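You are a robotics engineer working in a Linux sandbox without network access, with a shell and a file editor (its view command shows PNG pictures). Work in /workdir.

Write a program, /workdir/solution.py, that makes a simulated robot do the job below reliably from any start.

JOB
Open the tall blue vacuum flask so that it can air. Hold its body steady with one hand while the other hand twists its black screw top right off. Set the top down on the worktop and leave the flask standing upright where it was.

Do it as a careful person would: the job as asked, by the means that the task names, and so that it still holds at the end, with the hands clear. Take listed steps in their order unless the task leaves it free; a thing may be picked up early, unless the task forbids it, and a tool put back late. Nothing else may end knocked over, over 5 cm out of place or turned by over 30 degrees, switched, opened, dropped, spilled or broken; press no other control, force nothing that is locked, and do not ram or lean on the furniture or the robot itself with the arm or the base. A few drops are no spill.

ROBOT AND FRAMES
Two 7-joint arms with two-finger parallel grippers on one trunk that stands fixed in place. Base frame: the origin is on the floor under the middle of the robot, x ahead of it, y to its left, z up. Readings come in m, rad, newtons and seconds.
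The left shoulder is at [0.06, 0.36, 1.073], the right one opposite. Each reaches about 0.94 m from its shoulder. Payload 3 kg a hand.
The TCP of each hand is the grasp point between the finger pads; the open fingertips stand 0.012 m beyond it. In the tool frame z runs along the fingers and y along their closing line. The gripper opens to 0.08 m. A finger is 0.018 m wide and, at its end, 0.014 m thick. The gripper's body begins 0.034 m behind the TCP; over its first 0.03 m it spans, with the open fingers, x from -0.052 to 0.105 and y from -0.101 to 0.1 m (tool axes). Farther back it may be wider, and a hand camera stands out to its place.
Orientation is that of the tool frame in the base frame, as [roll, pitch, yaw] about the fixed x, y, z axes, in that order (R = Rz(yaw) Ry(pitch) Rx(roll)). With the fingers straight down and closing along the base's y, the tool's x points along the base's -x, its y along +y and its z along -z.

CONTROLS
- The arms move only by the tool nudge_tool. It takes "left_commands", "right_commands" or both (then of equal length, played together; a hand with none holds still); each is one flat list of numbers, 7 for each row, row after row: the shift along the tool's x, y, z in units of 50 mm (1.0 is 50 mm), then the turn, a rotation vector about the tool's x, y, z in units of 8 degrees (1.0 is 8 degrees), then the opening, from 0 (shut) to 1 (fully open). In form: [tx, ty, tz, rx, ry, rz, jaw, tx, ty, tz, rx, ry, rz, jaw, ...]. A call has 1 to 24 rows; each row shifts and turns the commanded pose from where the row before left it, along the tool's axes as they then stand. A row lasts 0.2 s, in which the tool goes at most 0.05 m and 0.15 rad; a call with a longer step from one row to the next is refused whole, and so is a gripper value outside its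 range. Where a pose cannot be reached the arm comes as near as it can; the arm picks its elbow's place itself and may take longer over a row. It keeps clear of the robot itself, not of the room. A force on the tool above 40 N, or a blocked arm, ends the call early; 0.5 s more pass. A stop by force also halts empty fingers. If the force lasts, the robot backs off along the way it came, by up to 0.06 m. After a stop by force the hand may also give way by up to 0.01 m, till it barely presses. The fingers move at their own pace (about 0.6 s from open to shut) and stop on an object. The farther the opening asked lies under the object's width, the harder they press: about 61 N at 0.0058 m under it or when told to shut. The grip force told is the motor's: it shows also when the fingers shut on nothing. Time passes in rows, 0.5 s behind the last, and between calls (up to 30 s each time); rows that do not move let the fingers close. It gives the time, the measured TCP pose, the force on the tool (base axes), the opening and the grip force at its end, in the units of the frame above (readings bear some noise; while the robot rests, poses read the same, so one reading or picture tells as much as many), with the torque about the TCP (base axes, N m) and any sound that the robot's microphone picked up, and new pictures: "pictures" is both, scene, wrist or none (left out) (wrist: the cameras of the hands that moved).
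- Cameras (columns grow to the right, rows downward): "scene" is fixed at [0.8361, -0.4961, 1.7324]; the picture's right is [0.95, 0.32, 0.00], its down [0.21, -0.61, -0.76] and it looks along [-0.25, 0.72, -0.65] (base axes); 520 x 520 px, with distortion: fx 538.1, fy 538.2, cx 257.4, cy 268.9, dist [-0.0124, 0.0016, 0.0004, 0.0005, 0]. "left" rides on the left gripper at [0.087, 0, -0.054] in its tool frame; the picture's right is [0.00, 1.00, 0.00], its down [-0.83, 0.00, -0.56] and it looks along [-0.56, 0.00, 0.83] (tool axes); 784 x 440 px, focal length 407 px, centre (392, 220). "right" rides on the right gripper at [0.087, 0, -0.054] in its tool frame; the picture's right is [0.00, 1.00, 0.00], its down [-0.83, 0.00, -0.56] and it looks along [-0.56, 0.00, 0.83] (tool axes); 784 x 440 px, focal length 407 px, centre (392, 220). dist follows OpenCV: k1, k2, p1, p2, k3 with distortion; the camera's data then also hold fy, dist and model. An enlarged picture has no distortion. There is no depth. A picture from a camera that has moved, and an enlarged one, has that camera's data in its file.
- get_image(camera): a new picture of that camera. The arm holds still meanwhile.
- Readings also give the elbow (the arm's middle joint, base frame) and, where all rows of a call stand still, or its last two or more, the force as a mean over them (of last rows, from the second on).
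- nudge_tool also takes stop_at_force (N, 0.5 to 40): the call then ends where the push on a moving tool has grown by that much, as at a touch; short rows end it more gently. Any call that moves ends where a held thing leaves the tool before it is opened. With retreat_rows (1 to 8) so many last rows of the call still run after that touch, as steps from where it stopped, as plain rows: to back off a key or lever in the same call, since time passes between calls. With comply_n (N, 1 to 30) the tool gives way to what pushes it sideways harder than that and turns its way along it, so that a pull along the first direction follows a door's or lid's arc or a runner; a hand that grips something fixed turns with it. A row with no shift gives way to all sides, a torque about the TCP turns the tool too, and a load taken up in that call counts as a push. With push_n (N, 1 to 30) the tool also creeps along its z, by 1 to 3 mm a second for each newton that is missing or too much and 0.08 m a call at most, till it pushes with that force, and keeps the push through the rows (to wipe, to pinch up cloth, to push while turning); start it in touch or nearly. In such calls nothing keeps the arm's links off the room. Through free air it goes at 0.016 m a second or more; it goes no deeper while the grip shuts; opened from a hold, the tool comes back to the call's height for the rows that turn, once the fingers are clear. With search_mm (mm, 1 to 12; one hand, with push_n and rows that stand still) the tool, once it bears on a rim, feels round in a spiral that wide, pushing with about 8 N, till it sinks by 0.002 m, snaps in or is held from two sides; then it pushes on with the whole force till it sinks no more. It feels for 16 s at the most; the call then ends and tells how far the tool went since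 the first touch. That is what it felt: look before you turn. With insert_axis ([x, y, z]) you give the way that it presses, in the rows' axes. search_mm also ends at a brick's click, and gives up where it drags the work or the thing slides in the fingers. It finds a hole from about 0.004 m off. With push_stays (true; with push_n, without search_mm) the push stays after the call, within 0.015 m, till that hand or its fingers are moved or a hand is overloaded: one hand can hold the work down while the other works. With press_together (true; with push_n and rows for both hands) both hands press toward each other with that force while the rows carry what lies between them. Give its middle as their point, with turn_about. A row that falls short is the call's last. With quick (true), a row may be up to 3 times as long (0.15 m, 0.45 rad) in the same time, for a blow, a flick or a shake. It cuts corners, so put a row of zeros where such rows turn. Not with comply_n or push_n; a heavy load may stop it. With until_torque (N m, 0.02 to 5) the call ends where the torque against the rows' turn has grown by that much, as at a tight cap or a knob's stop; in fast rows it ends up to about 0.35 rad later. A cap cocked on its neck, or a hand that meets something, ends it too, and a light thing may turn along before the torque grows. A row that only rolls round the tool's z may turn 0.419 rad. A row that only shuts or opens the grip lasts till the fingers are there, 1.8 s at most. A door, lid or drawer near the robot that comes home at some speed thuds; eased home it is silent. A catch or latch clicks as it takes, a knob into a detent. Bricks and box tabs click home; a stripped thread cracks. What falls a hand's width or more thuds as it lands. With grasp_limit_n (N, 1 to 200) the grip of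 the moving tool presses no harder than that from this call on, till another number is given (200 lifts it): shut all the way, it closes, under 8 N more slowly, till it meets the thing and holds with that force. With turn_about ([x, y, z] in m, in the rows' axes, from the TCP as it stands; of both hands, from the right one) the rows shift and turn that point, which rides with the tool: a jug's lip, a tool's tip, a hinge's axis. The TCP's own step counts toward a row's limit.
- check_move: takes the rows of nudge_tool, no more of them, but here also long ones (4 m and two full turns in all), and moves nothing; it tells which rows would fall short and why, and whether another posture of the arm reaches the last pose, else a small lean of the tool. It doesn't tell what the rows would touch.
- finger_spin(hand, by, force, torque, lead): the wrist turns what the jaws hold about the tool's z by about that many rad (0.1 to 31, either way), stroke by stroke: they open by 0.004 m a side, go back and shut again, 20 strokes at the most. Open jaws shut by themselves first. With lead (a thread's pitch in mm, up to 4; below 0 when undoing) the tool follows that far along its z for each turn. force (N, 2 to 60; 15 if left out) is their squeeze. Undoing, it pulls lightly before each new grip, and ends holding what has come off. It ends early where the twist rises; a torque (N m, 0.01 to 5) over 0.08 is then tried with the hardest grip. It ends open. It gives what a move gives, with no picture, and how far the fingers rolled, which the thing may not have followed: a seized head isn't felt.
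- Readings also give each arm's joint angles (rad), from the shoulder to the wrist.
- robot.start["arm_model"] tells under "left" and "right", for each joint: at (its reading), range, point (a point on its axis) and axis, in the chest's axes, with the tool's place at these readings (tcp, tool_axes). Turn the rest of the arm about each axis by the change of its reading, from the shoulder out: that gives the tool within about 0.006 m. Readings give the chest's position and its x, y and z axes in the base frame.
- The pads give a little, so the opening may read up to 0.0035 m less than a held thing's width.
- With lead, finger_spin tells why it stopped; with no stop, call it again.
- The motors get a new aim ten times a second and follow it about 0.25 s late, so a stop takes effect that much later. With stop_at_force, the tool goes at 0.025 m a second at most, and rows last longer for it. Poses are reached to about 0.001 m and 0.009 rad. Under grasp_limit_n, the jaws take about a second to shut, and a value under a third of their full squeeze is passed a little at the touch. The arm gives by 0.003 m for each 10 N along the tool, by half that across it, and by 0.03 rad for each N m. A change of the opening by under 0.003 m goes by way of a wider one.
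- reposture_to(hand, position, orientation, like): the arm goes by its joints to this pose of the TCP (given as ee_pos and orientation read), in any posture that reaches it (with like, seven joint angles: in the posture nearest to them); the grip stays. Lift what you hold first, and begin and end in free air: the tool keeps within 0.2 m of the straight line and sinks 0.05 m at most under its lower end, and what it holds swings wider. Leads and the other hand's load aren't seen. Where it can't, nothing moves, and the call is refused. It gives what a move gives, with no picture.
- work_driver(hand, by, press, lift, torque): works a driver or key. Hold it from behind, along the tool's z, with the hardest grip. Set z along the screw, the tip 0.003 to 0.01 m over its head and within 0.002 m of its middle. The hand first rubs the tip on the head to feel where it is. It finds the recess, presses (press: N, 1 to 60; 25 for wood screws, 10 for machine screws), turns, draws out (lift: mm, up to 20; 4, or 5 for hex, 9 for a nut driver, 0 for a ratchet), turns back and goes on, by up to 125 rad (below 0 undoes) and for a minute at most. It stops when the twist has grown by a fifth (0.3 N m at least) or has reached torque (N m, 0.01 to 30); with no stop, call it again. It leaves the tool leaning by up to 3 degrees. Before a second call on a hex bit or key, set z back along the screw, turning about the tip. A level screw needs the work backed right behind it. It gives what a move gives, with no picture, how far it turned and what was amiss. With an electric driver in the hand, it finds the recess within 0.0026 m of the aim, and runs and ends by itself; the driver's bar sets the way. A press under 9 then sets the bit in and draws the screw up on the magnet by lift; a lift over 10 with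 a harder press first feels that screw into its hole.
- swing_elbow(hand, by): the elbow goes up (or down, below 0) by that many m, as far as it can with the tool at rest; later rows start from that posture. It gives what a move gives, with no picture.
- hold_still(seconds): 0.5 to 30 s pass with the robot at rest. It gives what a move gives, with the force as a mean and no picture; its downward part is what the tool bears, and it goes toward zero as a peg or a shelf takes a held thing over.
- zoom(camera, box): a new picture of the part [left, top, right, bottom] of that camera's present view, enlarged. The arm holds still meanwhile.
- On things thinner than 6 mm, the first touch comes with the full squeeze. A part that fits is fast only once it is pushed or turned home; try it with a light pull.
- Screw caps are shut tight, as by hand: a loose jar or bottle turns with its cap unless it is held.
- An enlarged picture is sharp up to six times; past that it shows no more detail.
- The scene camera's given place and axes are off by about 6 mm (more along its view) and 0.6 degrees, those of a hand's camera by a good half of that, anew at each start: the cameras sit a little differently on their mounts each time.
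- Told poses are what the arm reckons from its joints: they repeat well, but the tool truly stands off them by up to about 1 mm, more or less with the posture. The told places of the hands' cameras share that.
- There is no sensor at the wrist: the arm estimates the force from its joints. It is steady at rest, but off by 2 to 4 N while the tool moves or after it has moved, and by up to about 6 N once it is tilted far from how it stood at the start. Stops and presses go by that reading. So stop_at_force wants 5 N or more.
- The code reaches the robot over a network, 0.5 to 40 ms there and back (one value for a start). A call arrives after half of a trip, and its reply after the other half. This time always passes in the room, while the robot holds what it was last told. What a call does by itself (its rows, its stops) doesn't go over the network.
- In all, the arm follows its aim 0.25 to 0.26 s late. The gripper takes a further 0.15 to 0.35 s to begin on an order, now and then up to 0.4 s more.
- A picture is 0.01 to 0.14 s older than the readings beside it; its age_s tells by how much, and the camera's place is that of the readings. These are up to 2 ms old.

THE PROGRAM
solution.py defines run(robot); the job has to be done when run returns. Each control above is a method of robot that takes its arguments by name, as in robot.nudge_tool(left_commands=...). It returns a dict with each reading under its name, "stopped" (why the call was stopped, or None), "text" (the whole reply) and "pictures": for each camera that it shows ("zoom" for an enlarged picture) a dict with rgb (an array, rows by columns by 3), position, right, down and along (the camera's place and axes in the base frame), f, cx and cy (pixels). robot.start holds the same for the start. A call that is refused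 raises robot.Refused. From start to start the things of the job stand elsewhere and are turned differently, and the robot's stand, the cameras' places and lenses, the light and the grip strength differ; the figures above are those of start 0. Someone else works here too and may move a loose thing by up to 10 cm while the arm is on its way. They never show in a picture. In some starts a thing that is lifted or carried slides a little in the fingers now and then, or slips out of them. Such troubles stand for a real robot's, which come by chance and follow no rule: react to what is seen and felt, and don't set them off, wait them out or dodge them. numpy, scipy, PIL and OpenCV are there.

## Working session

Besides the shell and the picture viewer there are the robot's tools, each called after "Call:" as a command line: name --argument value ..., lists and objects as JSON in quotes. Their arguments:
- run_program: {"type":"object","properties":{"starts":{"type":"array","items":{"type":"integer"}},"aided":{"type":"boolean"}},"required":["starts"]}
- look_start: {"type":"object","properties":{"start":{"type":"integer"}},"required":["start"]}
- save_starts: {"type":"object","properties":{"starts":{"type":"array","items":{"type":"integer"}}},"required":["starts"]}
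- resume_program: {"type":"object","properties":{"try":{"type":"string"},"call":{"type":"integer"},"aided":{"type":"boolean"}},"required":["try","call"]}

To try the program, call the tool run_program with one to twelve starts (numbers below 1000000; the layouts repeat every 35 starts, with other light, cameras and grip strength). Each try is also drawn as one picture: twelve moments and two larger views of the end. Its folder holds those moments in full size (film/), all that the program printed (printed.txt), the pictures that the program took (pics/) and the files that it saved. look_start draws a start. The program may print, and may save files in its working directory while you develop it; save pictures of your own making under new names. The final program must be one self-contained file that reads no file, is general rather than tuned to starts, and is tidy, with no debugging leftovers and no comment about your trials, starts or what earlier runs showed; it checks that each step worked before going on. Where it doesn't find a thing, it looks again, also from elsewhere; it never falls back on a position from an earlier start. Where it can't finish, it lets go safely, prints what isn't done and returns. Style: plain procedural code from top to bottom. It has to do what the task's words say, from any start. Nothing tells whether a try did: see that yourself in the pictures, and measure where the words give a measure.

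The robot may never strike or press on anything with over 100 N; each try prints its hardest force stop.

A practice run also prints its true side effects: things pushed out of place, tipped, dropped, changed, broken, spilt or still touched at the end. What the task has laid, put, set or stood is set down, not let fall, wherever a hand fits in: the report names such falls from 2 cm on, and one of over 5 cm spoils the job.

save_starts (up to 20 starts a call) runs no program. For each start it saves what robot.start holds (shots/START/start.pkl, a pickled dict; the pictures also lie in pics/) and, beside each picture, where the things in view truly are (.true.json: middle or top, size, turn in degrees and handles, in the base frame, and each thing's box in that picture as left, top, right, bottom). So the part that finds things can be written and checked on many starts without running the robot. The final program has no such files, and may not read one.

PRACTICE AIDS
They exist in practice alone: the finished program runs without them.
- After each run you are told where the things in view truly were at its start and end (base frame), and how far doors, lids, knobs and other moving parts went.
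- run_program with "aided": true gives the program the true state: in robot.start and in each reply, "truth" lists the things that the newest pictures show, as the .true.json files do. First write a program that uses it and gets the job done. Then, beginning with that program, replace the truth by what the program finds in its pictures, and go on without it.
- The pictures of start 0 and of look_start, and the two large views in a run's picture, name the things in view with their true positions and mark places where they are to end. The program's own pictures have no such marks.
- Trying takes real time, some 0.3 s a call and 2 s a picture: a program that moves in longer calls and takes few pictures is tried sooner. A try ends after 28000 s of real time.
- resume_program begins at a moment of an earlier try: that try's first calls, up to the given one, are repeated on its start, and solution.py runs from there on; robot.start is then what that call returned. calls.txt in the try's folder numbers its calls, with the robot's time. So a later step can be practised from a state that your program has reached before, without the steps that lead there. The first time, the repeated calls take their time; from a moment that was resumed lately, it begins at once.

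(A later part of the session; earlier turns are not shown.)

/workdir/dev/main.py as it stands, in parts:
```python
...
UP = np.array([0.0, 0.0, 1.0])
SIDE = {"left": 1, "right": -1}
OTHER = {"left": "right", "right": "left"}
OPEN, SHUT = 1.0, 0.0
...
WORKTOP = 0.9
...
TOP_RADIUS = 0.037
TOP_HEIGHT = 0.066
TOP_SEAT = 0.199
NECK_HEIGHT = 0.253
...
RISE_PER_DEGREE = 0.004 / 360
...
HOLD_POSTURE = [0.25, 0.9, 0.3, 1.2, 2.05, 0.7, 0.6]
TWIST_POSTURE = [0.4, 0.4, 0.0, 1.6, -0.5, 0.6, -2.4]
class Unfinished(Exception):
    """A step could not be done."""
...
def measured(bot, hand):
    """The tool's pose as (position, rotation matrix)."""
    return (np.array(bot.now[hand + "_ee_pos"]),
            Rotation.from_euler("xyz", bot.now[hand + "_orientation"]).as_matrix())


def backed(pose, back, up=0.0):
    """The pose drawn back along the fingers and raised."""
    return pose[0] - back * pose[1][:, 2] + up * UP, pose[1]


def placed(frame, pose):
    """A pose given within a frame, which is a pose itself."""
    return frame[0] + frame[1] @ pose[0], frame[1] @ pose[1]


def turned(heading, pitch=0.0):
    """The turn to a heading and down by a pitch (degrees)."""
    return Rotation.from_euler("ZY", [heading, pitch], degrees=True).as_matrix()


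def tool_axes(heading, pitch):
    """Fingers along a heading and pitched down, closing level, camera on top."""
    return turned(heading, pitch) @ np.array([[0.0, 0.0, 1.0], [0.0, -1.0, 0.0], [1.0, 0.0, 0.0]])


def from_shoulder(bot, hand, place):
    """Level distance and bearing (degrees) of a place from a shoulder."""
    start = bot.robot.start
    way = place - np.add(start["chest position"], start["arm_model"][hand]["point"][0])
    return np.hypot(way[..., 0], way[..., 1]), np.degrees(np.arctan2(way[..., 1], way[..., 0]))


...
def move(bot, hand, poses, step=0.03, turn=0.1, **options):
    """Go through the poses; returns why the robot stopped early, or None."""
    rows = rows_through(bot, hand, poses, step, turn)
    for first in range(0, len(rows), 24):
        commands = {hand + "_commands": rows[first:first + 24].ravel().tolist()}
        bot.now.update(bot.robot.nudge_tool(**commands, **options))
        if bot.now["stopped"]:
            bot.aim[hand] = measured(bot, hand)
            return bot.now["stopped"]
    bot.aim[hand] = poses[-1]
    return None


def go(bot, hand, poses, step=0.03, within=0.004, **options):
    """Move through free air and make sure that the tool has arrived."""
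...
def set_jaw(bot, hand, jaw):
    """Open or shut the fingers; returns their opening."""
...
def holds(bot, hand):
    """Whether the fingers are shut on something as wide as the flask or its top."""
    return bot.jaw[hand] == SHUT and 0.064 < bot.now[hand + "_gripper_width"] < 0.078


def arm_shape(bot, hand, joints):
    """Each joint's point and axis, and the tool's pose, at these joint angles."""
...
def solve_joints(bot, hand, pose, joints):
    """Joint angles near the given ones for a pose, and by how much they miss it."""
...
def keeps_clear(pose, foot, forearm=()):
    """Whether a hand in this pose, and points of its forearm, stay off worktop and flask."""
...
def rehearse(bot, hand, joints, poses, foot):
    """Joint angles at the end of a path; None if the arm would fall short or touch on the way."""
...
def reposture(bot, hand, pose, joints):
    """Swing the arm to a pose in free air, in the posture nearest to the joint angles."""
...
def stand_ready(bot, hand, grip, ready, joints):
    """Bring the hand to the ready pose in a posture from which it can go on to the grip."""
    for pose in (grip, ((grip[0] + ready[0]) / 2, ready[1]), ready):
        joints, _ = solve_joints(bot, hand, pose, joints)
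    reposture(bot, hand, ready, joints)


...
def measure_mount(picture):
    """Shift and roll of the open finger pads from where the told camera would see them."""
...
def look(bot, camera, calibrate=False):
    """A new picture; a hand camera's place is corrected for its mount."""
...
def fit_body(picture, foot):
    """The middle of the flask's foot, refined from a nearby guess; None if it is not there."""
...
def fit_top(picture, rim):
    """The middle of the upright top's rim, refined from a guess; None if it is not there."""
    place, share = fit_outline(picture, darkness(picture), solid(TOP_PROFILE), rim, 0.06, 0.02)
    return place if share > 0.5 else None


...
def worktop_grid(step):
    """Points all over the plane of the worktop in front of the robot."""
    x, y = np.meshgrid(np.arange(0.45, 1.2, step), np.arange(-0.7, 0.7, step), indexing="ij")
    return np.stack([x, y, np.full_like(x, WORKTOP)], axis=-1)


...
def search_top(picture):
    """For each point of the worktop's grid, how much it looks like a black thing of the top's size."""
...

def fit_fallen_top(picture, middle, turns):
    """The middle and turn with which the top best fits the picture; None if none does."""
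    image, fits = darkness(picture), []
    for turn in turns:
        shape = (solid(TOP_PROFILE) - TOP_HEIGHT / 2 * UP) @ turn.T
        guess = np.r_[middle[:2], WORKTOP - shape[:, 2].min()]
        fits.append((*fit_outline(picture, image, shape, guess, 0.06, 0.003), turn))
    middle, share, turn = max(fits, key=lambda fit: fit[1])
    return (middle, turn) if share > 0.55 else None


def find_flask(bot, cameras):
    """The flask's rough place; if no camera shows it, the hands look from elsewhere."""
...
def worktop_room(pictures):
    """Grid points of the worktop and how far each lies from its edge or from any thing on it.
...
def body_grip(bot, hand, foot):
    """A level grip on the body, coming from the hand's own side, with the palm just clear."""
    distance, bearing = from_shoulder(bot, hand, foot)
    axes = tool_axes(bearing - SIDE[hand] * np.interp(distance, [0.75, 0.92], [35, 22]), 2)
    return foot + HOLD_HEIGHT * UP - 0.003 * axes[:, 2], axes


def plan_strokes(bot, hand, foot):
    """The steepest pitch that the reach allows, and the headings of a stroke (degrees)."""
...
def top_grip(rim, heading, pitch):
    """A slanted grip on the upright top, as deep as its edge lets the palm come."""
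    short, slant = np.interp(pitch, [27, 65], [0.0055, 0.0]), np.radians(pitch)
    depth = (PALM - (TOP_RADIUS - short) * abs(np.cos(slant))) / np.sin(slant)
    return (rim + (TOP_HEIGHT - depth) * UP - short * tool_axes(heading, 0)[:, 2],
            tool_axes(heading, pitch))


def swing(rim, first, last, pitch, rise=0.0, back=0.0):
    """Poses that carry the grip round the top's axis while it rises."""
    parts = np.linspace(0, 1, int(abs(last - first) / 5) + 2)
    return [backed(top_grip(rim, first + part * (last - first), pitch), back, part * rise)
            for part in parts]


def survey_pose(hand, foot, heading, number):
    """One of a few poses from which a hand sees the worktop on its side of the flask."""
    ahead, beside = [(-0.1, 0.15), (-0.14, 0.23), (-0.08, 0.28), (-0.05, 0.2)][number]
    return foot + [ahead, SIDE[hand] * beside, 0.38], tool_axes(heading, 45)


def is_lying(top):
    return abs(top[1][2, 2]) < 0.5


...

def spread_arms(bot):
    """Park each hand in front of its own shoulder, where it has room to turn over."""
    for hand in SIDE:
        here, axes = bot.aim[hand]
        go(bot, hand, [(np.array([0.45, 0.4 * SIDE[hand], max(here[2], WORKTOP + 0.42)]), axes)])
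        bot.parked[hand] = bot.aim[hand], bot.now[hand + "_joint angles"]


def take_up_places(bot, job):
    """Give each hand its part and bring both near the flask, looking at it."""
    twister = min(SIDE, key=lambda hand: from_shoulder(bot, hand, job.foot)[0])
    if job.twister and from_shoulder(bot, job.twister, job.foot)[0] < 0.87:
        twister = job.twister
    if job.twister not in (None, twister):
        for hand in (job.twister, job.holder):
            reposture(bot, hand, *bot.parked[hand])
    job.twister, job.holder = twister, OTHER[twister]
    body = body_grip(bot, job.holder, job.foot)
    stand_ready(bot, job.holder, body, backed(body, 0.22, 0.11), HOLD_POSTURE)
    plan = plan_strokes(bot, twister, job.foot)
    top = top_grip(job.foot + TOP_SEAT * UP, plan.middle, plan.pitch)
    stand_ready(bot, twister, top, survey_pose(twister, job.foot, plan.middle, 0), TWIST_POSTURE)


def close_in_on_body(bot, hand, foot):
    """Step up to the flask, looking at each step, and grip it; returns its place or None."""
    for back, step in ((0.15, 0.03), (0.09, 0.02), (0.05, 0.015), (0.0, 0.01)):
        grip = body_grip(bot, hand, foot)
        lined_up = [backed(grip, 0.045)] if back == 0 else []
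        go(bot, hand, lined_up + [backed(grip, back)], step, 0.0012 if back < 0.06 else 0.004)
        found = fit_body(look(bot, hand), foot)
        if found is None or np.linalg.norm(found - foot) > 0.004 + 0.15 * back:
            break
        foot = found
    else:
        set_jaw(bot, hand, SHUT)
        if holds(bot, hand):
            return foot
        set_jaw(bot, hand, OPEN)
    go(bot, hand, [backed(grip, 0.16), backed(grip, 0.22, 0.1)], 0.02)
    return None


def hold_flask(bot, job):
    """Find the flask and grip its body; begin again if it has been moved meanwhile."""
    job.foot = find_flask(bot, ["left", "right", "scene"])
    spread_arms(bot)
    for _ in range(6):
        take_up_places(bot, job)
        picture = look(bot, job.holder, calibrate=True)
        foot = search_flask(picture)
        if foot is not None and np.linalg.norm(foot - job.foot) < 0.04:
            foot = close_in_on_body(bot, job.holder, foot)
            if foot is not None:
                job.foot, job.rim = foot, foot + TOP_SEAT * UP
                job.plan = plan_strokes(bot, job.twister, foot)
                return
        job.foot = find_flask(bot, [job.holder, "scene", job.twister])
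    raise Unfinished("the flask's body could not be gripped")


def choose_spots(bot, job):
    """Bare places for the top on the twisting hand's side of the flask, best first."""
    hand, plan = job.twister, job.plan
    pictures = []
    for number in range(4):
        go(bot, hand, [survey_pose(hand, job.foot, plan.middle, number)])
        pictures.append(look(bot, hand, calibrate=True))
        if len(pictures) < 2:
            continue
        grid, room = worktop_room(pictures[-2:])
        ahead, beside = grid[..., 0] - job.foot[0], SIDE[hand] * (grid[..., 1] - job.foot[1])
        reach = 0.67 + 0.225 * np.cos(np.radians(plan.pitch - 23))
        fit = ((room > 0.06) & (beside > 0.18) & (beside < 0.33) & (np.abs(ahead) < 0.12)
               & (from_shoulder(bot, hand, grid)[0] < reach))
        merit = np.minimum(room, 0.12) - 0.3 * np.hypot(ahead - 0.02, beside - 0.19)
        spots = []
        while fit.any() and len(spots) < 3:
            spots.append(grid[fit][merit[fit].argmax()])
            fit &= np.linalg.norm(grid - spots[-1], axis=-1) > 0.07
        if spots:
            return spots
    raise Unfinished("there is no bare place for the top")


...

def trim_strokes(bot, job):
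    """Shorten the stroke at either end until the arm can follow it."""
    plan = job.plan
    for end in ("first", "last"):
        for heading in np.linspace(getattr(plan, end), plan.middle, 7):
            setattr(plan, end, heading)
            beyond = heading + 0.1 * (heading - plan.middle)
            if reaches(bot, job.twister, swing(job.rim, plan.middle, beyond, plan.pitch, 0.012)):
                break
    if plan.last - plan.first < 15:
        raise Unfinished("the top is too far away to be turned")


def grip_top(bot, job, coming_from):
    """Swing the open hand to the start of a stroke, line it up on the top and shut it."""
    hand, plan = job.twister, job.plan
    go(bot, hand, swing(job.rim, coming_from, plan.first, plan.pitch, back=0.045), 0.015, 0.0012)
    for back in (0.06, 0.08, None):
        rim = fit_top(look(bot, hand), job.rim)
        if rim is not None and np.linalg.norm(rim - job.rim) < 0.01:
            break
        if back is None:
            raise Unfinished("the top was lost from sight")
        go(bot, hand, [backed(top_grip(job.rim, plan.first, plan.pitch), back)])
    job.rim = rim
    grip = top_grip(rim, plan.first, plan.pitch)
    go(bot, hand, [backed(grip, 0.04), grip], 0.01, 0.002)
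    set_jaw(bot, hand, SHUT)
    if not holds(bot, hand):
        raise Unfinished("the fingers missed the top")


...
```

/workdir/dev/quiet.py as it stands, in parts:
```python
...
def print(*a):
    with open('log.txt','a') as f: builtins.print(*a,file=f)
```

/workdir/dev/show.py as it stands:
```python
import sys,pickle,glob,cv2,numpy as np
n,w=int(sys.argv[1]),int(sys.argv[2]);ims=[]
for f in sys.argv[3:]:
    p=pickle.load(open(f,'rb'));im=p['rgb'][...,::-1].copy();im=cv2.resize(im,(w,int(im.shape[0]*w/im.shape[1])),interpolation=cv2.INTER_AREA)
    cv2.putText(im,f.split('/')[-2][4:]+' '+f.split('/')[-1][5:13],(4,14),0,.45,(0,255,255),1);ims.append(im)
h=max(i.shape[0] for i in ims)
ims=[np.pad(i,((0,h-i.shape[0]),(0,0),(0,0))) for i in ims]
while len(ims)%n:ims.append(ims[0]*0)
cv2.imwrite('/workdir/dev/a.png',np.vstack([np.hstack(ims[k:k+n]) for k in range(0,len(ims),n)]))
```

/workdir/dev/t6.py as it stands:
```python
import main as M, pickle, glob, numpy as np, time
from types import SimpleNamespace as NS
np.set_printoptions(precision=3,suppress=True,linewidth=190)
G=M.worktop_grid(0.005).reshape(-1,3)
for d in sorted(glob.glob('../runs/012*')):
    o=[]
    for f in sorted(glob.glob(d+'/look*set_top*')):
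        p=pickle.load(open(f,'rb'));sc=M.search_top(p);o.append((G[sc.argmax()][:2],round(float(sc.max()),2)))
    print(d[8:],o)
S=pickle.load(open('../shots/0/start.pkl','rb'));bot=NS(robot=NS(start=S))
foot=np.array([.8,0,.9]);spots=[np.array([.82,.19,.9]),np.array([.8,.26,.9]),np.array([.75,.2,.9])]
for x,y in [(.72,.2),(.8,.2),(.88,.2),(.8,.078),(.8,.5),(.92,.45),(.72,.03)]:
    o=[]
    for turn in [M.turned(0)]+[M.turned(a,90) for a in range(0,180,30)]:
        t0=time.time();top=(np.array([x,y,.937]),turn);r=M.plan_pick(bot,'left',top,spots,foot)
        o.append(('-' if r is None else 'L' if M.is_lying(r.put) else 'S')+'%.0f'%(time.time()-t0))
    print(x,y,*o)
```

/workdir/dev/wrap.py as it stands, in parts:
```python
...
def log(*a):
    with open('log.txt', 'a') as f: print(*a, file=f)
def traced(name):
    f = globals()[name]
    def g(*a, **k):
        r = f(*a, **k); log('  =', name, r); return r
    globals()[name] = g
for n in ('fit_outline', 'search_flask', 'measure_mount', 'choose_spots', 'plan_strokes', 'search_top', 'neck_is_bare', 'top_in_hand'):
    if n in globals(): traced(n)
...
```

```bash
cd /workdir; python3 - <<'EOF'
s=open('dev/main.py').read()
def swap(a,b,new):
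    global s
    i=s.index(a); j=s.index(b,i) if b else len(s)
    s=s[:i]+new+s[j:]

swap('def is_lying','def spread_arms','''def is_lying(turn):
    return abs(turn[2, 2]) < 0.5


def fallen_grips(turn):
    """Grips in a fallen top's own frame, each with the turn in which it then puts the top down.

    Those round its side stand it up. Those on its ends can only lay it where there is more room.
    """
    middle, lying = np.zeros(3), turned(0, 90)
    rests = [turned(heading, over) for heading in range(0, 360, 15) for over in (0, 180)]
    grips = [(placed((middle, rest.T), top_grip(-TOP_HEIGHT / 2 * UP, 0, pitch)), rest)
             for pitch in (60, 45, 75, 28, 118) for rest in rests]
    grips.sort(key=lambda option: round(abs((turn @ option[0][1])[2, 1]), 2))
    if is_lying(turn):
        grips += [(placed((middle, lying.T), (0.027 * UP, tool_axes(heading, pitch))), lying)
                  for pitch in (75, 90, 60, 105, 45, 120, 30) for heading in (90, -90)]
    return grips


def plan_pick(bot, hand, top, spots, foot):
    """A way to take the fallen top to a spot that stays in reach and off the flask, or None."""
    gaps = [np.linalg.norm((np.linspace(top[0], spot) - foot)[:, :2], axis=1) for spot in spots]
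    spots = [spot for spot, gap in zip(spots, gaps) if gap.min() > min(0.11, gap[0] - 0.002)]
    for grip, rest in fallen_grips(top[1]):
        pick = placed(top, grip)
        if not keeps_clear(pick, foot):
            continue
        height, headings = ((TOP_RADIUS, (0, 180, 25, 205, -25, 155)) if is_lying(rest)
                            else (TOP_HEIGHT / 2, range(0, 360, 30)))
        puts = [(spot + height * UP, turned(heading) @ rest)
                for spot in spots for heading in headings]
        puts.sort(key=lambda put: -round(np.trace(put[1].T @ top[1]), 2))
        way_in = [backed(pick, 0.09, 0.3), backed(pick, 0.09), pick]
        for roll in (-2.4, -0.8, 0.8, 2.0):
            ready = rehearse(bot, hand, TWIST_POSTURE[:6] + [roll], way_in[::-1], foot)
            lifted = ready and rehearse(bot, hand, ready, way_in + [backed(pick, 0, 0.05)], foot)
            for put in puts if lifted else []:
                down = placed(put, grip)
                way = [backed(pick, 0, 0.05), backed(down, 0, 0.05), down, backed(down, 0.11, 0.02)]
                if keeps_clear(down, foot) and rehearse(bot, hand, lifted, way, foot):
                    return SimpleNamespace(grip=grip, above=way_in[0], joints=ready, put=put)
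    return None


# ---------------------------------------------------------------- steps of the job

''')
s=s.replace('''                return None
    return joints
''','''                return None
    return list(joints)
''')

swap('def take_up_places','def close_in_on_body','''def withdraw(bot, hand):
    """Open the hand, draw it back and up, and park it."""
    if bot.aim[hand] is bot.parked[hand][0]:
        return
    set_jaw(bot, hand, OPEN)
    here = bot.aim[hand]
    if here[0][2] < WORKTOP + 0.37:
        move(bot, hand, [backed(here, 0.035)], 0.01)
        away = backed(here, 0.06 + 0.12 * np.hypot(*here[1][:2, 2]) ** 2)
        away = backed(away, 0, max(0.0, WORKTOP + 0.4 - away[0][2]))
        move(bot, hand, [backed(here, 0.05, 0.06), away], 0.02)
    reposture(bot, hand, *bot.parked[hand])


def take_up_places(bot, job):
    """Give each hand its part and bring both near the flask, looking at it."""
    twister = min(SIDE, key=lambda hand: from_shoulder(bot, hand, job.foot)[0])
    if twister != job.twister:
        for hand in (job.twister, job.holder):
            withdraw(bot, hand)
    job.twister, job.holder = twister, OTHER[twister]
    body = body_grip(bot, job.holder, job.foot)
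    stand_ready(bot, job.holder, body, backed(body, 0.22, 0.11), HOLD_POSTURE)
    stand_over_worktop(bot, twister, job.foot)


def stand_over_worktop(bot, hand, foot):
    """Bring the hand above its side of the flask, in a posture fit for twisting."""
    plan = plan_strokes(bot, hand, foot)
    top = top_grip(foot + TOP_SEAT * UP, plan.middle, plan.pitch)
    stand_ready(bot, hand, top, survey_pose(hand, foot, plan.middle, 0), TWIST_POSTURE)


''')

swap('    for back, step in ((0.15','def hold_flask','''    for back, step in ((0.15, 0.03), (0.09, 0.02), (0.055, 0.015), (0.014, 0.01)):
        grip = body_grip(bot, hand, foot)
        lined_up = [backed(grip, 0.05)] if back < 0.05 else []
        go(bot, hand, lined_up + [backed(grip, back)], step, 0.0012 if back < 0.06 else 0.004)
        found = fit_body(look(bot, hand), foot)
        if found is None or np.linalg.norm(found - foot) > 0.002 + 0.16 * back:
            break
        foot = found
    else:
        go(bot, hand, [body_grip(bot, hand, foot)], 0.005, 0.0012)
        set_jaw(bot, hand, SHUT)
        if holds(bot, hand):
            return foot
        set_jaw(bot, hand, OPEN)
    go(bot, hand, [backed(grip, 0.16), backed(grip, 0.22, 0.1)], 0.02)
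    return None


''')
s=s.replace('''    job.foot = find_flask(bot, ["left", "right", "scene"])
    spread_arms(bot)
    for _ in range(6):''','''    job.foot = find_flask(bot, ["left", "right", "scene"])
    spread_arms(bot)
    for _ in range(4):''')

swap('def choose_spots','def trim_strokes','''def choose_spots(bot, hand, foot):
    """Bare places for the top on the hand's side of the flask, best first."""
    plan = plan_strokes(bot, hand, foot)
    pictures, spots = [], []
    while len(pictures) < 4 and not spots:
        go(bot, hand, [survey_pose(hand, foot, plan.middle, len(pictures))])
        pictures.append(look(bot, hand, calibrate=True))
        if len(pictures) < 2:
            continue
        grid, room = worktop_room(pictures[-2:])
        ahead, beside = grid[..., 0] - foot[0], SIDE[hand] * (grid[..., 1] - foot[1])
        reach = 0.67 + 0.225 * np.cos(np.radians(plan.pitch - 23))
        fit = ((room > 0.06) & (beside > 0.18) & (beside < 0.33) & (np.abs(ahead) < 0.15)
               & (from_shoulder(bot, hand, grid)[0] < reach))
        merit = np.minimum(room, 0.12) - 0.3 * np.hypot(ahead - 0.02, beside - 0.19)
        while fit.any() and len(spots) < 6:
            spots.append(grid[fit][merit[fit].argmax()])
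            fit &= np.linalg.norm(grid - spots[-1], axis=-1) > 0.06
    return spots


def see_top_on_neck(bot, job):
    """Measure the top's place anew; returns whether it sits on the flask's neck."""
    rim = fit_top(look(bot, job.twister), job.rim)
    if rim is None or np.linalg.norm(rim - job.foot - (TOP_SEAT + 0.008) * UP) > 0.025:
        return False
    job.rim = rim
    return True


def locate_top(bot, job):
    """Look for the top on the flask from up to three sides; returns whether it is there."""
    plan = job.plan
    for heading, back in ((plan.middle, 0.1), (plan.middle + 15, 0.14), (plan.middle - 15, 0.08)):
        go(bot, job.twister, [backed(top_grip(job.rim, heading, plan.pitch), back, 0.02)])
        if see_top_on_neck(bot, job):
            return True
    return False


''')

swap('def grip_top',None,'''def grip_top(bot, job, heading):
    """Swing the open hand to the start of a stroke, line it up on the top and shut it."""
    hand, plan = job.twister, job.plan
    for back in (0.048, 0.06, 0.08, 0.048):
        guess = job.rim
        go(bot, hand, swing(guess, heading, plan.first, plan.pitch, back=back), 0.015, 0.0012)
        heading = plan.first
        if see_top_on_neck(bot, job) and np.linalg.norm(job.rim - guess) < 0.005:
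            break
    else:
        raise Unfinished("the top was lost from sight")
    grip = top_grip(job.rim, plan.first, plan.pitch)
    go(bot, hand, [backed(grip, 0.043), grip], 0.01, 0.002)
    set_jaw(bot, hand, SHUT)
    if not holds(bot, hand):
        raise Unfinished("the fingers missed the top")


def unscrew_top(bot, job):
    """Turn the top anticlockwise until a light pull lifts it, then raise it clear of the neck."""
    hand, plan = job.twister, job.plan
    heading, stroke = plan.middle, plan.last - plan.first
    for _ in range(int(4 * 360 / stroke)):
        grip_top(bot, job, heading)
        heading = plan.last
        poses = swing(job.rim, plan.first, plan.last, plan.pitch, stroke * RISE_PER_DEGREE)
        stop = move(bot, hand, poses + poses[-1:])
        if stop:
            raise Unfinished(stop)
        job.rim = job.rim + stroke * RISE_PER_DEGREE * UP
        height, force = measured(bot, hand)[0][2], bot.now[hand + "_ft_force"][2]
        move(bot, hand, [backed(poses[-1], 0, 0.005)] * 3, 0.002)
        if not holds(bot, job.holder):
            raise Unfinished("the flask's body left the holding hand")
        if measured(bot, hand)[0][2] > height + 0.0033 and bot.now[hand + "_ft_force"][2] > force - 6:
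            rise = WORKTOP + NECK_HEIGHT + 0.005 - job.rim[2]
            lift = swing(job.rim + 0.015 * UP, plan.last, plan.middle, plan.pitch, rise)
            if not move(bot, hand, lift, 0.008, stop_at_force=10) or not holds(bot, hand):
                return
        move(bot, hand, poses[-1:], 0.005)
        set_jaw(bot, hand, OPEN)
    raise Unfinished("the top does not come off")


def set_down(bot, hand, grip, puts):
    """Lower the top at the first of the places where it finds footing, let go and look at it.

    Returns whether it rests there; it does not if it has left the fingers on the way.
    """
    start = bot.aim[hand]
    for put in puts:
        down = placed(put, grip)
        over = backed(down, 0, max(0.05, start[0][2] - down[0][2]))
        touched = (holds(bot, hand) and not move(bot, hand, [over, backed(down, 0, 0.04)])
                   and move(bot, hand, [backed(down, 0, -0.012)], 0.0025, stop_at_force=6))
        if not holds(bot, hand):
            set_jaw(bot, hand, OPEN)
            return False
        if touched and measured(bot, hand)[0][2] < down[0][2] + 0.025:
            set_jaw(bot, hand, OPEN)
            move(bot, hand, [backed(bot.aim[hand], 0.04), backed(bot.aim[hand], 0.11, 0.02)], 0.012)
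            return fit_loose_top(look(bot, hand), put[0], [put[1]]) is not None
        move(bot, hand, [backed(bot.aim[hand], 0, over[0][2] - bot.aim[hand][0][2])])
    move(bot, hand, [start])
    move(bot, hand, [backed(start, 0, -0.1)], 0.005, stop_at_force=6)
    raise Unfinished("the top found no footing and was put back")


def open_flask(bot, job):
    """Hold the body, twist the top off and stand it on the worktop; returns whether it stands."""
    hold_flask(bot, job)
    hand, plan = job.twister, job.plan
    job.spots = {hand: choose_spots(bot, hand, job.foot)}
    if not job.spots[hand]:
        raise Unfinished("there is no bare place for the top")
    puts = [(spot + TOP_HEIGHT / 2 * UP, np.eye(3)) for spot in job.spots[hand]]
    for _ in range(4):
        job.opened = not locate_top(bot, job)
        if job.opened:
            break
        trim_strokes(bot, job)
        unscrew_top(bot, job)
        job.opened = set_down(bot, hand, top_grip(-TOP_HEIGHT / 2 * UP, plan.middle, plan.pitch), puts)
        if job.opened:
            return True
        print("The top has got away from the fingers; looking for it.")
        go(bot, hand, [backed(bot.aim[hand], 0, WORKTOP + 0.36 - bot.aim[hand][0][2])])
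    return False


def find_fallen_top(bot):
    """Search the worktop from several sides, and look down on each find to see how it lies."""
    grid = worktop_grid(0.005).reshape(-1, 3)
    hopeful = np.minimum(*(from_shoulder(bot, hand, grid)[0] for hand in SIDE)) < 1.0
    turns = [turned(0), turned(0, 180)] + [turned(heading, 90) for heading in range(0, 360, 10)]
    for ahead, outward in ((0.1, -0.05), (0.14, -0.27), (0.1, 0.15), (0.0, -0.15)):
        scores = search_top(look(bot, "scene")) - 0.1
        for hand in SIDE:
            parked = bot.aim[hand]
            go(bot, hand, [(parked[0] + [ahead, outward * SIDE[hand], 0.02], parked[1])])
            scores = np.maximum(scores, search_top(look(bot, hand)))
            go(bot, hand, [parked])
        place = grid[(scores * hopeful).argmax()]
        hand = min(SIDE, key=lambda hand: from_shoulder(bot, hand, place)[0])
        distance, bearing = from_shoulder(bot, hand, place)
        above = (place + 0.4 * UP - max(0.1, distance - 0.8) * turned(bearing)[:, 0],
                 tool_axes(bearing, 45))
        stand_ready(bot, hand, above, above, TWIST_POSTURE)
        top = fit_loose_top(look(bot, hand), place, turns)
        withdraw(bot, hand)
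        if top:
            return top
        hopeful &= np.linalg.norm(grid - place, axis=1) > 0.03
    raise Unfinished("the top is nowhere to be seen on the worktop")


def retrieve_top(bot, job):
    """Pick the fallen top up and put it on a bare spot; returns whether it stands there."""
    top = find_fallen_top(bot)
    for hand in (job.twister, job.holder):
        if hand not in job.spots:
            stand_over_worktop(bot, hand, job.foot)
            job.spots[hand] = choose_spots(bot, hand, job.foot)
        plan = plan_pick(bot, hand, top, job.spots[hand], job.foot)
        if plan:
            break
    else:
        raise Unfinished("the top lies where no hand can take it")
    reposture(bot, hand, plan.above, plan.joints)
    go(bot, hand, [backed(plan.above, 0, -0.2)])
    for back, spin in ((0.09, 5), (0.055, 2)):
        go(bot, hand, [backed(placed(top, plan.grip), back)], 0.005, stop_at_force=10)
        spins = range(-3 * spin, 4 * spin, spin) if is_lying(top[1]) else [0]
        top = fit_loose_top(look(bot, hand), top[0], [turned(angle) @ top[1] for angle in spins])
        if top is None:
            raise Unfinished("the top was lost from sight")
    pick = placed(top, plan.grip)
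    go(bot, hand, [backed(pick, 0.05), pick], 0.005, stop_at_force=8)
    set_jaw(bot, hand, SHUT)
    if not holds(bot, hand):
        raise Unfinished("the fingers missed the top")
    move(bot, hand, [backed(pick, 0, 0.05)], 0.015)
    return set_down(bot, hand, plan.grip, [plan.put]) and not is_lying(plan.put[1])


def run(robot):
    bot = SimpleNamespace(robot=robot, now=dict(robot.start), jaw=dict.fromkeys(SIDE, OPEN))
    bot.aim = {hand: measured(bot, hand) for hand in SIDE}
    bot.parked = {hand: (bot.aim[hand], bot.now[hand + "_joint angles"]) for hand in SIDE}
    bot.mount = {hand: measure_mount(robot.start["pictures"][hand]) for hand in SIDE}
    job = SimpleNamespace(twister="left", holder="right", opened=False)
    standing = False
    for _ in range(6):
        try:
            standing = retrieve_top(bot, job) if job.opened else open_flask(bot, job)
        except (Unfinished, robot.Refused) as why:
            print("Setback:", why)
        try:
            for hand in (job.twister, job.holder):
                withdraw(bot, hand)
            if standing:
                shift = np.linalg.norm(find_flask(bot, [job.twister, job.holder, "scene"]) - job.foot)
                print(f"The top stands on the worktop; the flask is upright, {shift:.2f} m from its place.")
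                return
        except (Unfinished, robot.Refused) as why:
            print("Not done:", why)
            return
    print("Not done:", "the top is not set down" if job.opened else "the flask is not open")
''')
s=s.replace('def fit_fallen_top','def fit_loose_top')
s=s.replace("0.064 < bot.now","0.058 < bot.now")
open('dev/main.py','w').write(s)
w=open('dev/wrap.py').read()
w=w.replace("'search_top', 'neck_is_bare', 'top_in_hand'","'fit_loose_top', 'plan_pick'")
w=w.replace("r = f(*a, **k); log('  =', name, r); return r","""r = f(*a, **k)
        if name == 'fit_outline' and inspect.stack(0)[1].function == 'fit_loose_top': SH.append(round(float(r[1]), 2)); return r
        log('  =', name, ' '.join(str(r).split()), sorted(SH)[-3:] or ''); SH.clear(); return r""").replace("def traced","SH = []\ndef traced")
open('dev/wrap.py','w').write(w)
EOF
cd dev; sed -i 's/M.is_lying(r.put)/M.is_lying(r.put[1])/; s/^for d in sorted(glob.glob(.*$/for d in []:/' t6.py; python3 t6.py
```

```text
0.72 0.2 S0 S0 S0 S0 S0 S0 S0
0.8 0.2 S0 S0 S0 S0 S0 S0 S0
0.88 0.2 S1 S0 S0 L1 L1 S0 S0
0.8 0.078 S0 -0 L0 -0 S0 S0 S0
0.8 0.5 S0 S0 S0 S0 S0 S0 S0
0.92 0.45 S1 -1 S0 S0 L1 L1 S0
0.72 0.03 S0 S0 L2 L0 L0 S0 S0
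```

```bash
cd /workdir/dev; cat > t7.py <<'EOF'
import main as M, pickle, glob, numpy as np, time
from types import SimpleNamespace as NS
np.set_printoptions(precision=2,suppress=True,linewidth=190)
S=pickle.load(open('../shots/0/start.pkl','rb'));bot=NS(robot=NS(start=S))
foot=np.array([.8,0,.9]);top=(np.array([.8,.078,.937]),M.turned(0,90))
for grip,rest in M.fallen_grips(top[1]):
    pick=M.placed(top,grip)
    if not M.keeps_clear(pick,foot):continue
    print(pick[1][:,2],pick[1][:,0],M.is_lying(rest))
    for roll in (-2.4,-.8,.8,2):
        q,e=M.solve_joints(bot,'left',pick,M.TWIST_POSTURE[:6]+[roll]);P=M.arm_shape(bot,'left',q)[0]
        print('   ',q,round(e,3),M.keeps_clear(pick,foot,np.linspace(P[3],P[4],8)),P[4])
EOF
python3 t7.py
```

```text
[-0.   -0.26 -0.97] [ 0.    0.97 -0.26] True
    [ 0.3   0.89  0.02  1.02  0.25  1.16 -1.35] 0.0 True [0.71 0.15 1.16]
    [ 0.16  0.9   0.26  1.02  0.05  1.15 -1.27] 0.0 True [0.72 0.16 1.16]
    [-0.01  0.96  0.57  1.02 -0.23  1.16 -1.16] 0.0 True [0.72 0.17 1.15]
    [-0.14  1.07  0.88  1.   -0.53  1.21 -1.05] 0.0 True [0.72 0.17 1.15]
[-0.   -0.5  -0.87] [ 0.    0.87 -0.5 ] True
    [ 0.19  0.85  0.12  1.15  0.48  1.06 -1.52] 0.0 True [0.71 0.19 1.14]
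    [ 0.02  0.88  0.4   1.16  0.24  1.02 -1.42] 0.0 True [0.71 0.19 1.14]
    [-0.21  1.    0.79  1.16 -0.16  1.01 -1.25] 0.0 True [0.72 0.21 1.13]
    [-0.37  1.23  1.2   1.14 -0.65  1.1  -1.05] 0.0 True [0.72 0.22 1.12]
[ 0.   -0.87 -0.5 ] [ 0.   -0.5   0.87] True
    [-0.56  1.68  1.84  1.32 -1.08  1.06 -3.6 ] 0.171 True [0.71 0.27 1.13]
    [ 0.13  1.31 -0.47  0.69 -1.58 -0.53 -1.93] 0.397 True [0.77 0.39 1.02]
    [-0.06  0.9   0.38  1.24  0.89  1.04  1.25] 0.0 True [0.72 0.24 1.09]
    [-0.22  0.96  0.64  1.26  0.66  0.96  1.33] 0.0 True [0.71 0.25 1.09]
```

```bash
cd /workdir; python3 - <<'EOF'
s=open('dev/main.py').read()
def rep(a,b):
    global s
    assert s.count(a)==1,(s.count(a),a)
    s=s.replace(a,b)
rep('''        way_in = [backed(pick, 0.09, 0.3), backed(pick, 0.09), pick]
''','''        near = backed(pick, 0.09)
        above = near[0] + [0.3, 0.3, 0.9] * (bot.parked[hand][0][0] - near[0]), near[1]
        way_in = [above, near, pick]
''')
rep("above=way_in[0]","above=above")
rep('''    go(bot, hand, [backed(plan.above, 0, -0.2)])
''','''    near = backed(placed(top, plan.grip), 0.09)
    go(bot, hand, [(near[0] + 0.25 * (plan.above[0] - near[0]), near[1])])
''')
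rep('''    if bot.aim[hand] is bot.parked[hand][0]:''','''    if np.allclose(bot.aim[hand][0], bot.parked[hand][0][0]):''')
rep('''    move(bot, hand, [start])
    move(bot, hand, [backed(start, 0, -0.1)], 0.005, stop_at_force=6)
    raise Unfinished("the top found no footing and was put back")''','''    move(bot, hand, [start])
    raise Unfinished("the top found no footing on the worktop")''')
rep('''def withdraw(bot, hand):
    """Open the hand, draw it back and up, and park it."""''','''def withdraw(bot, hand):
    """Lower what hangs in the hand until it rests, let go, draw back and up, and park."""''')
rep('''    set_jaw(bot, hand, OPEN)
    here = bot.aim[hand]
''','''    if holds(bot, hand) and bot.aim[hand][1][2, 2] < -0.2:
        move(bot, hand, [backed(bot.aim[hand], 0, WORKTOP - bot.aim[hand][0][2])], 0.004,
             stop_at_force=6)
    set_jaw(bot, hand, OPEN)
    here = bot.aim[hand]
''')
open('dev/main.py','w').write(s)
EOF
cd dev; sed -i "s/bot=NS(robot=NS(start=S))/bot=NS(robot=NS(start=S),parked={'left':((np.array([.45,.4,1.32]),0),0)})/" t6.py; python3 t6.py
cat > x2.py <<'EOF'


# ======== development: let the top fall on purpose once, to practise the recovery
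_set_down = set_down; DROPPED = []
def set_down(bot, hand, grip, puts):
    if DROPPED: return _set_down(bot, hand, grip, puts)
    DROPPED.append(1)
    rng = np.random.default_rng(int(bot.aim[hand][0][0] * 1e6))
    h = bot.aim[hand][0][2]
    down = placed(puts[0], grip)
    up = rng.uniform(0.05, 0.2)
    move(bot, hand, [backed(down, 0, h - down[0][2]), backed(down, 0, up)])
    p, a = bot.aim[hand]
    tilt = Rotation.from_rotvec(np.r_[rng.normal(0, 0.25, 2), 0])
    move(bot, hand, [(p, tilt.as_matrix() @ a)])
    set_jaw(bot, hand, OPEN)
    move(bot, hand, [(p + 0.05 * UP, a)])
    return False
EOF
cd ..; cat dev/main.py dev/x2.py dev/wrap.py > solution.py
```

```text
0.72 0.2 S0 S0 S0 S0 S0 S0 S0
0.8 0.2 S0 S0 S0 S0 S0 S0 S0
0.88 0.2 S0 S0 S0 L0 S0 S0 S0
0.8 0.078 S0 L0 L0 S0 S0 S0 S0
0.8 0.5 S0 S0 S0 S0 S0 S0 S0
0.92 0.45 S0 S0 S0 S0 L1 S0 S0
0.72 0.03 S0 S0 S1 L0 L0 S0 S0
```

Call:
run_program --starts '[1,9,11,13,16,18,19,22,26,27]' --aided true

```text
start 1: the program ran to its end; ended at 335 s after 196 calls; force stops 0; side effects: none; picture: runs/013_start1/film.png
truly, at the start (base frame, m): vacuum flask middle [0.756, 0.207, 1.026], turned -127.0 degrees; flask cup middle [0.756, 0.207, 1.132], turned -127.0 degrees
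truly, at the end (base frame, m): vacuum flask middle [0.758, 0.205, 1.026], turned -125.0 degrees
truly, parts that move: pan cupboard drawer slides from 0 (shut) to 595 (open) mm: 0 at the start, 0 to 0 on the way, 0 at the end; top drawer unit drawer slides from 0 (shut) to 595 (open) mm: 0 at the start, 0 to 0 on the way, 0 at the end; kitchen scale tare button slides from 0 (shut) to 2 (open) mm: -0 at the start, -0 to -0 on the way, -0 at the end; second drawer unit drawer slides from 0 (shut) to 595 (open) mm: 0 at the start, 0 to 0 on the way, 0 at the end; dial turns from 0 (shut) to 355 (open) degrees: 0 at the start, 0 to 0 on the way, 0 at the end; switch turns from 0 (shut) to 14 (open) degrees: 0 at the start, 0 to 0 on the way, 0 at the end
The top has got away from the fingers; looking for it.
Setback: the top was lost from sight
Setback: the top was lost from sight
Setback: the top was lost from sight
Setback: the top was lost from sight
Setback: the top was lost from sight
Not done: the top is not set down

start 9: the program ran to its end; ended at 184 s after 113 calls; force stops 0; side effects: none; picture: runs/013_start9/film.png
truly, at the start (base frame, m): vacuum flask middle [0.89, 0.021, 1.026], turned 176.0 degrees
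truly, at the end (base frame, m): vacuum flask middle [0.894, 0.023, 1.026], turned -174.0 degrees
truly, parts that move: pan cupboard drawer slides from 0 (shut) to 595 (open) mm: 0 at the start, 0 to 0 on the way, 0 at the end; dial turns from 0 (shut) to 355 (open) degrees: 0 at the start, 0 to 0 on the way, 0 at the end; kitchen scale tare button slides from 0 (shut) to 2 (open) mm: -0 at the start, -0 to -0 on the way, -0 at the end; top drawer unit drawer slides from 0 (shut) to 595 (open) mm: 0 at the start, 0 to 0 on the way, 0 at the end; switch turns from 0 (shut) to 14 (open) degrees: 0 at the start, 0 to 0 on the way, 0 at the end
The top has got away from the fingers; looking for it.
The top stands on the worktop; the flask is upright, 0.01 m from its place.

start 11: the program ran to its end; ended at 214 s after 129 calls; force stops 0; side effects: none; picture: runs/013_start11/film.png
truly, at the start (base frame, m): vacuum flask middle [0.703, -0.204, 1.026], turned -63.0 degrees; flask cup middle [0.703, -0.204, 1.132], turned -63.0 degrees
truly, at the end (base frame, m): vacuum flask middle [0.703, -0.204, 1.026], turned -64.0 degrees
truly, parts that move: pan cupboard drawer slides from 0 (shut) to 595 (open) mm: 0 at the start, 0 to 0 on the way, 0 at the end; store cupboard drawer slides from 0 (shut) to 595 (open) mm: 0 at the start, 0 to 0 on the way, 0 at the end
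The top has got away from the fingers; looking for it.
The top stands on the worktop; the flask is upright, 0.00 m from its place.

start 13: the program ran to its end; ended at 567 s after 320 calls; force stops 0; side effects: none; picture: runs/013_start13/film.png
truly, at the start (base frame, m): vacuum flask middle [0.787, -0.227, 1.026], turned -159.0 degrees; flask cup middle [0.787, -0.227, 1.132], turned -160.0 degrees
truly, at the end (base frame, m): vacuum flask middle [0.787, -0.227, 1.026], turned -160.0 degrees
truly, parts that move: pan cupboard drawer slides from 0 (shut) to 595 (open) mm: 0 at the start, 0 to 0 on the way, 0 at the end; kitchen scale tare button slides from 0 (shut) to 2 (open) mm: -0 at the start, -0 to -0 on the way, -0 at the end; top drawer unit drawer slides from 0 (shut) to 595 (open) mm: 0 at the start, 0 to 0 on the way, 0 at the end; switch turns from 0 (shut) to 14 (open) degrees: 0 at the start, 0 to 0 on the way, 0 at the end; dial turns from 0 (shut) to 355 (open) degrees: 0 at the start, 0 to 0 on the way, 0 at the end; second drawer unit drawer slides from 0 (shut) to 595 (open) mm: 0 at the start, 0 to 0 on the way, 0 at the end
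The top has got away from the fingers; looking for it.
Setback: the top is nowhere to be seen on the worktop
Setback: the top is nowhere to be seen on the worktop
Setback: the top is nowhere to be seen on the worktop
Setback: the top is nowhere to be seen on the worktop
Setback: the top was lost from sight
Not done: the top is not set down

start 16: the program ran to its end; ended at 325 s after 195 calls; force stops 0; side effects: none; picture: runs/013_start16/film.png
truly, at the start (base frame, m): vacuum flask middle [0.794, -0.208, 1.026], turned 57.0 degrees
truly, at the end (base frame, m): vacuum flask middle [0.794, -0.208, 1.026], turned 57.0 degrees
truly, parts that move: pan cupboard drawer slides from 0 (shut) to 595 (open) mm: 0 at the start, 0 to 0 on the way, 0 at the end; store cupboard drawer slides from 0 (shut) to 595 (open) mm: 0 at the start, 0 to 0 on the way, 0 at the end
The top has got away from the fingers; looking for it.
Setback: the top was lost from sight
Setback: the top was lost from sight
Setback: the top was lost from sight
Setback: the top was lost from sight
Setback: the top was lost from sight
Not done: the top is not set down

start 18: the program ran to its end; ended at 266 s after 158 calls; force stops 0; side effects: none; picture: runs/013_start18/film.png
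truly, at the start (base frame, m): vacuum flask middle [0.785, 0.178, 1.026], turned 14.0 degrees; flask cup middle [0.785, 0.178, 1.132], turned 14.0 degrees
truly, at the end (base frame, m): vacuum flask middle [0.786, 0.178, 1.026], turned 12.0 degrees
truly, parts that move: pan cupboard drawer slides from 0 (shut) to 595 (open) mm: 0 at the start, 0 to 0 on the way, 0 at the end; dial turns from 0 (shut) to 355 (open) degrees: 0 at the start, 0 to 0 on the way, 0 at the end; kitchen scale tare button slides from 0 (shut) to 2 (open) mm: -0 at the start, -0 to -0 on the way, -0 at the end; top drawer unit drawer slides from 0 (shut) to 595 (open) mm: 0 at the start, 0 to 0 on the way, 0 at the end; second drawer unit drawer slides from 0 (shut) to 595 (open) mm: 0 at the start, 0 to 0 on the way, 0 at the end
The top has got away from the fingers; looking for it.
The top stands on the worktop; the flask is upright, 0.00 m from its place.

start 19: the program ran to its end; ended at 218 s after 132 calls; force stops 0; side effects: none; picture: runs/013_start19/film.png
truly, at the start (base frame, m): vacuum flask middle [0.671, 0.169, 1.026], turned -97.0 degrees; flask cup middle [0.671, 0.169, 1.132], turned -97.0 degrees
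truly, at the end (base frame, m): vacuum flask middle [0.671, 0.169, 1.026], turned -97.0 degrees
truly, parts that move: pan cupboard drawer slides from 0 (shut) to 595 (open) mm: 0 at the start, 0 to 0 on the way, 0 at the end; dial turns from 0 (shut) to 355 (open) degrees: 0 at the start, 0 to 0 on the way, 0 at the end; kitchen scale tare button slides from 0 (shut) to 2 (open) mm: -0 at the start, -0 to -0 on the way, -0 at the end; top drawer unit drawer slides from 0 (shut) to 595 (open) mm: 0 at the start, 0 to 0 on the way, 0 at the end; second drawer unit drawer slides from 0 (shut) to 595 (open) mm: 0 at the start, 0 to 0 on the way, 0 at the end
The top has got away from the fingers; looking for it.
The top stands on the worktop; the flask is upright, 0.01 m from its place.

start 22: the program ran to its end; ended at 216 s after 128 calls; force stops 0; side effects: none; picture: runs/013_start22/film.png
truly, at the start (base frame, m): vacuum flask middle [0.836, -0.045, 1.026], turned 127.0 degrees; flask cup middle [0.836, -0.045, 1.132], turned 127.0 degrees
truly, at the end (base frame, m): vacuum flask middle [0.836, -0.046, 1.026], turned 127.0 degrees
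truly, parts that move: pan cupboard drawer slides from 0 (shut) to 595 (open) mm: 0 at the start, 0 to 0 on the way, 0 at the end
The top has got away from the fingers; looking for it.
The top stands on the worktop; the flask is upright, 0.01 m from its place.

start 26: the program ran to its end; ended at 214 s after 130 calls; force stops 0; side effects: none; picture: runs/013_start26/film.png
truly, at the start (base frame, m): vacuum flask middle [0.76, 0.165, 1.026], turned -107.0 degrees; flask cup middle [0.76, 0.165, 1.132], turned -107.0 degrees
truly, at the end (base frame, m): vacuum flask middle [0.759, 0.164, 1.026], turned -106.0 degrees
truly, parts that move: pan cupboard drawer slides from 0 (shut) to 595 (open) mm: 0 at the start, 0 to 0 on the way, 0 at the end; dial turns from 0 (shut) to 355 (open) degrees: 0 at the start, 0 to 0 on the way, 0 at the end; top drawer unit drawer slides from 0 (shut) to 595 (open) mm: 0 at the start, 0 to 0 on the way, 0 at the end; kitchen scale tare button slides from 0 (shut) to 2 (open) mm: -0 at the start, -0 to -0 on the way, -0 at the end; switch turns from 0 (shut) to 14 (open) degrees: 0 at the start, 0 to 0 on the way, 0 at the end; second drawer unit drawer slides from 0 (shut) to 595 (open) mm: 0 at the start, 0 to 0 on the way, 0 at the end
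The top has got away from the fingers; looking for it.
The top stands on the worktop; the flask is upright, 0.00 m from its place.

start 27: the program ran to its end; ended at 260 s after 154 calls; force stops 0; side effects: none; picture: runs/013_start27/film.png
truly, at the start (base frame, m): vacuum flask middle [0.86, 0.043, 1.026], turned 23.0 degrees; flask cup middle [0.86, 0.043, 1.132], turned 23.0 degrees
truly, at the end (base frame, m): vacuum flask middle [0.859, 0.043, 1.026], turned 24.0 degrees
truly, parts that move: pan cupboard drawer slides from 0 (shut) to 595 (open) mm: 0 at the start, 0 to 0 on the way, 0 at the end; dial turns from 0 (shut) to 355 (open) degrees: 0 at the start, 0 to 0 on the way, 0 at the end; kitchen scale tare button slides from 0 (shut) to 2 (open) mm: -0 at the start, -0 to -0 on the way, -0 at the end; top drawer unit drawer slides from 0 (shut) to 595 (open) mm: 0 at the start, 0 to 0 on the way, 0 at the end; switch turns from 0 (shut) to 14 (open) degrees: 0 at the start, 0 to 0 on the way, 0 at the end; second drawer unit drawer slides from 0 (shut) to 595 (open) mm: 0 at the start, 0 to 0 on the way, 0 at the end
The top has got away from the fingers; looking for it.
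The top stands on the worktop; the flask is upright, 0.00 m from its place.
```

```bash
cd /workdir; cat > dev/rs.py <<'EOF'
import sys,glob,re,numpy as np
from numpy import array
for d in sorted(glob.glob('/workdir/runs/'+sys.argv[1]+'*')):
    o=[]
    for l in open(d+'/log.txt'):
        if '= fit_loose_top' in l:
            b=l.split('fit_loose_top ')[1];sh=eval(b[b.rindex('['):])[-1]
            t=eval(b[:b.rindex('[')])
            o.append('none/%.2f'%sh if t is None else '(%.3f %.3f %s)/%.2f'%(*t[0][:2],'%.0f'%np.degrees(np.arctan2(t[1][1,2],t[1][0,2])) if abs(t[1][2,2])<.5 else 'up' if t[1][2,2]>0 else 'inv',sh))
        elif '= plan_pick' in l:o.append('noplan' if 'None' in l else 'PLAN')
        elif re.search('leant|REFUSED|left the tool|blocked|thud|limit|fall short|fell short',l):o.append('\n    !'+re.sub(r'\[.*?\]','',l.strip())[:170]+'\n   ')
    print(d[18:],*o[:int(sys.argv[2]) if len(sys.argv)>2 else 12])
EOF
python3 dev/rs.py 013; python3 dev/show.py 4 392 $(for s in 1 13 16; do ls runs/013_start$s/look*find_fallen* | sed -n '2,4p' ; ls runs/013_start$s/look*retrieve* | head -1; done)
```

```text
start1 
    !85 nudge l set_jaw/set_down/open_flask 136.7  F  w 0.08 q  heard: thud
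    (0.796 0.271 inv)/0.81 PLAN none/0.34 (0.795 0.272 inv)/0.81 PLAN none/0.35 (0.796 0.271 inv)/0.79 PLAN none/0.38 (0.795 0.271 inv)/0.76 PLAN
start11 (0.800 -0.455 up)/0.95 PLAN (0.799 -0.455 up)/1.00 (0.799 -0.455 up)/1.00 (0.786 -0.392 up)/1.00
start13 
    !82 nudge r set_jaw/set_down/open_flask 131.9  F  w 0.0801 q  heard: thud
    
    !84 nudge r open_flask 135.4  F  w 0.0801 q  heard: thud, thud, thud
    none/0.45 none/0.29 none/0.54 none/0.24 none/0.52 none/0.31 none/0.52 none/0.27 none/0.54 none/0.27
start16 
    !84 nudge r set_jaw/set_down/open_flask 131.3  F  w 0.08 q  heard: thud
    (0.796 -0.435 30)/0.72 PLAN none/0.31 (0.796 -0.435 30)/0.72 PLAN none/0.34 (0.796 -0.435 30)/0.72 PLAN none/0.33 (0.796 -0.435 30)/0.72 PLAN
start18 
    !86 nudge l set_jaw/set_down/open_flask 132.9  F  w 0.0801 q  heard: thud
    (0.784 0.328 up)/0.83 PLAN (0.784 0.329 up)/1.00 (0.784 0.330 up)/1.00 
    !123 nudge l set_down/set_down/retrieve_top 198.7  F  w 0.0 q  stopped in row 4 (left hand): the held thing left the tool; the commanded pose is now the measured one
    (0.844 0.365 up)/0.93 PLAN (0.844 0.367 up)/1.00 (0.843 0.368 up)/1.00 (0.836 0.364 up)/1.00
start19 (0.747 0.405 up)/0.90 PLAN (0.747 0.405 up)/1.00 (0.747 0.405 up)/1.00 (0.731 0.350 up)/1.00
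start22 (0.879 -0.213 up)/0.93 PLAN (0.880 -0.213 up)/1.00 (0.880 -0.213 up)/1.00 (0.858 -0.232 up)/1.00
start26 
    !84 nudge l set_jaw/set_down/open_flask 134.8  F  w 0.08 q  heard: thud
    (0.851 0.400 20)/0.77 PLAN (0.849 0.401 20)/0.62 (0.849 0.401 20)/0.73 (0.782 0.354 inv)/0.57
start27 
    !82 nudge l set_jaw/set_down/open_flask 130.3  F  w 0.08 q  heard: thud
    (0.792 0.124 inv)/0.91 PLAN (0.792 0.125 inv)/0.98 (0.792 0.125 inv)/0.91 
    !119 nudge l set_down/set_down/retrieve_top 194.4  F  w 0.0 q  stopped in row 5 (left hand): the held thing left the tool; the commanded pose is now the measured one
    (0.851 0.244 inv)/1.00 PLAN (0.850 0.245 inv)/0.96 (0.851 0.245 inv)/0.96 (0.838 0.232 inv)/0.99
start9 
    !83 nudge l unscrew_top/open_flask 128.1  F  w 0.0 q  stopped in row 14 (left hand): the held thing left the tool; the commanded pose is now the measured one
    (0.881 0.233 up)/0.95
```

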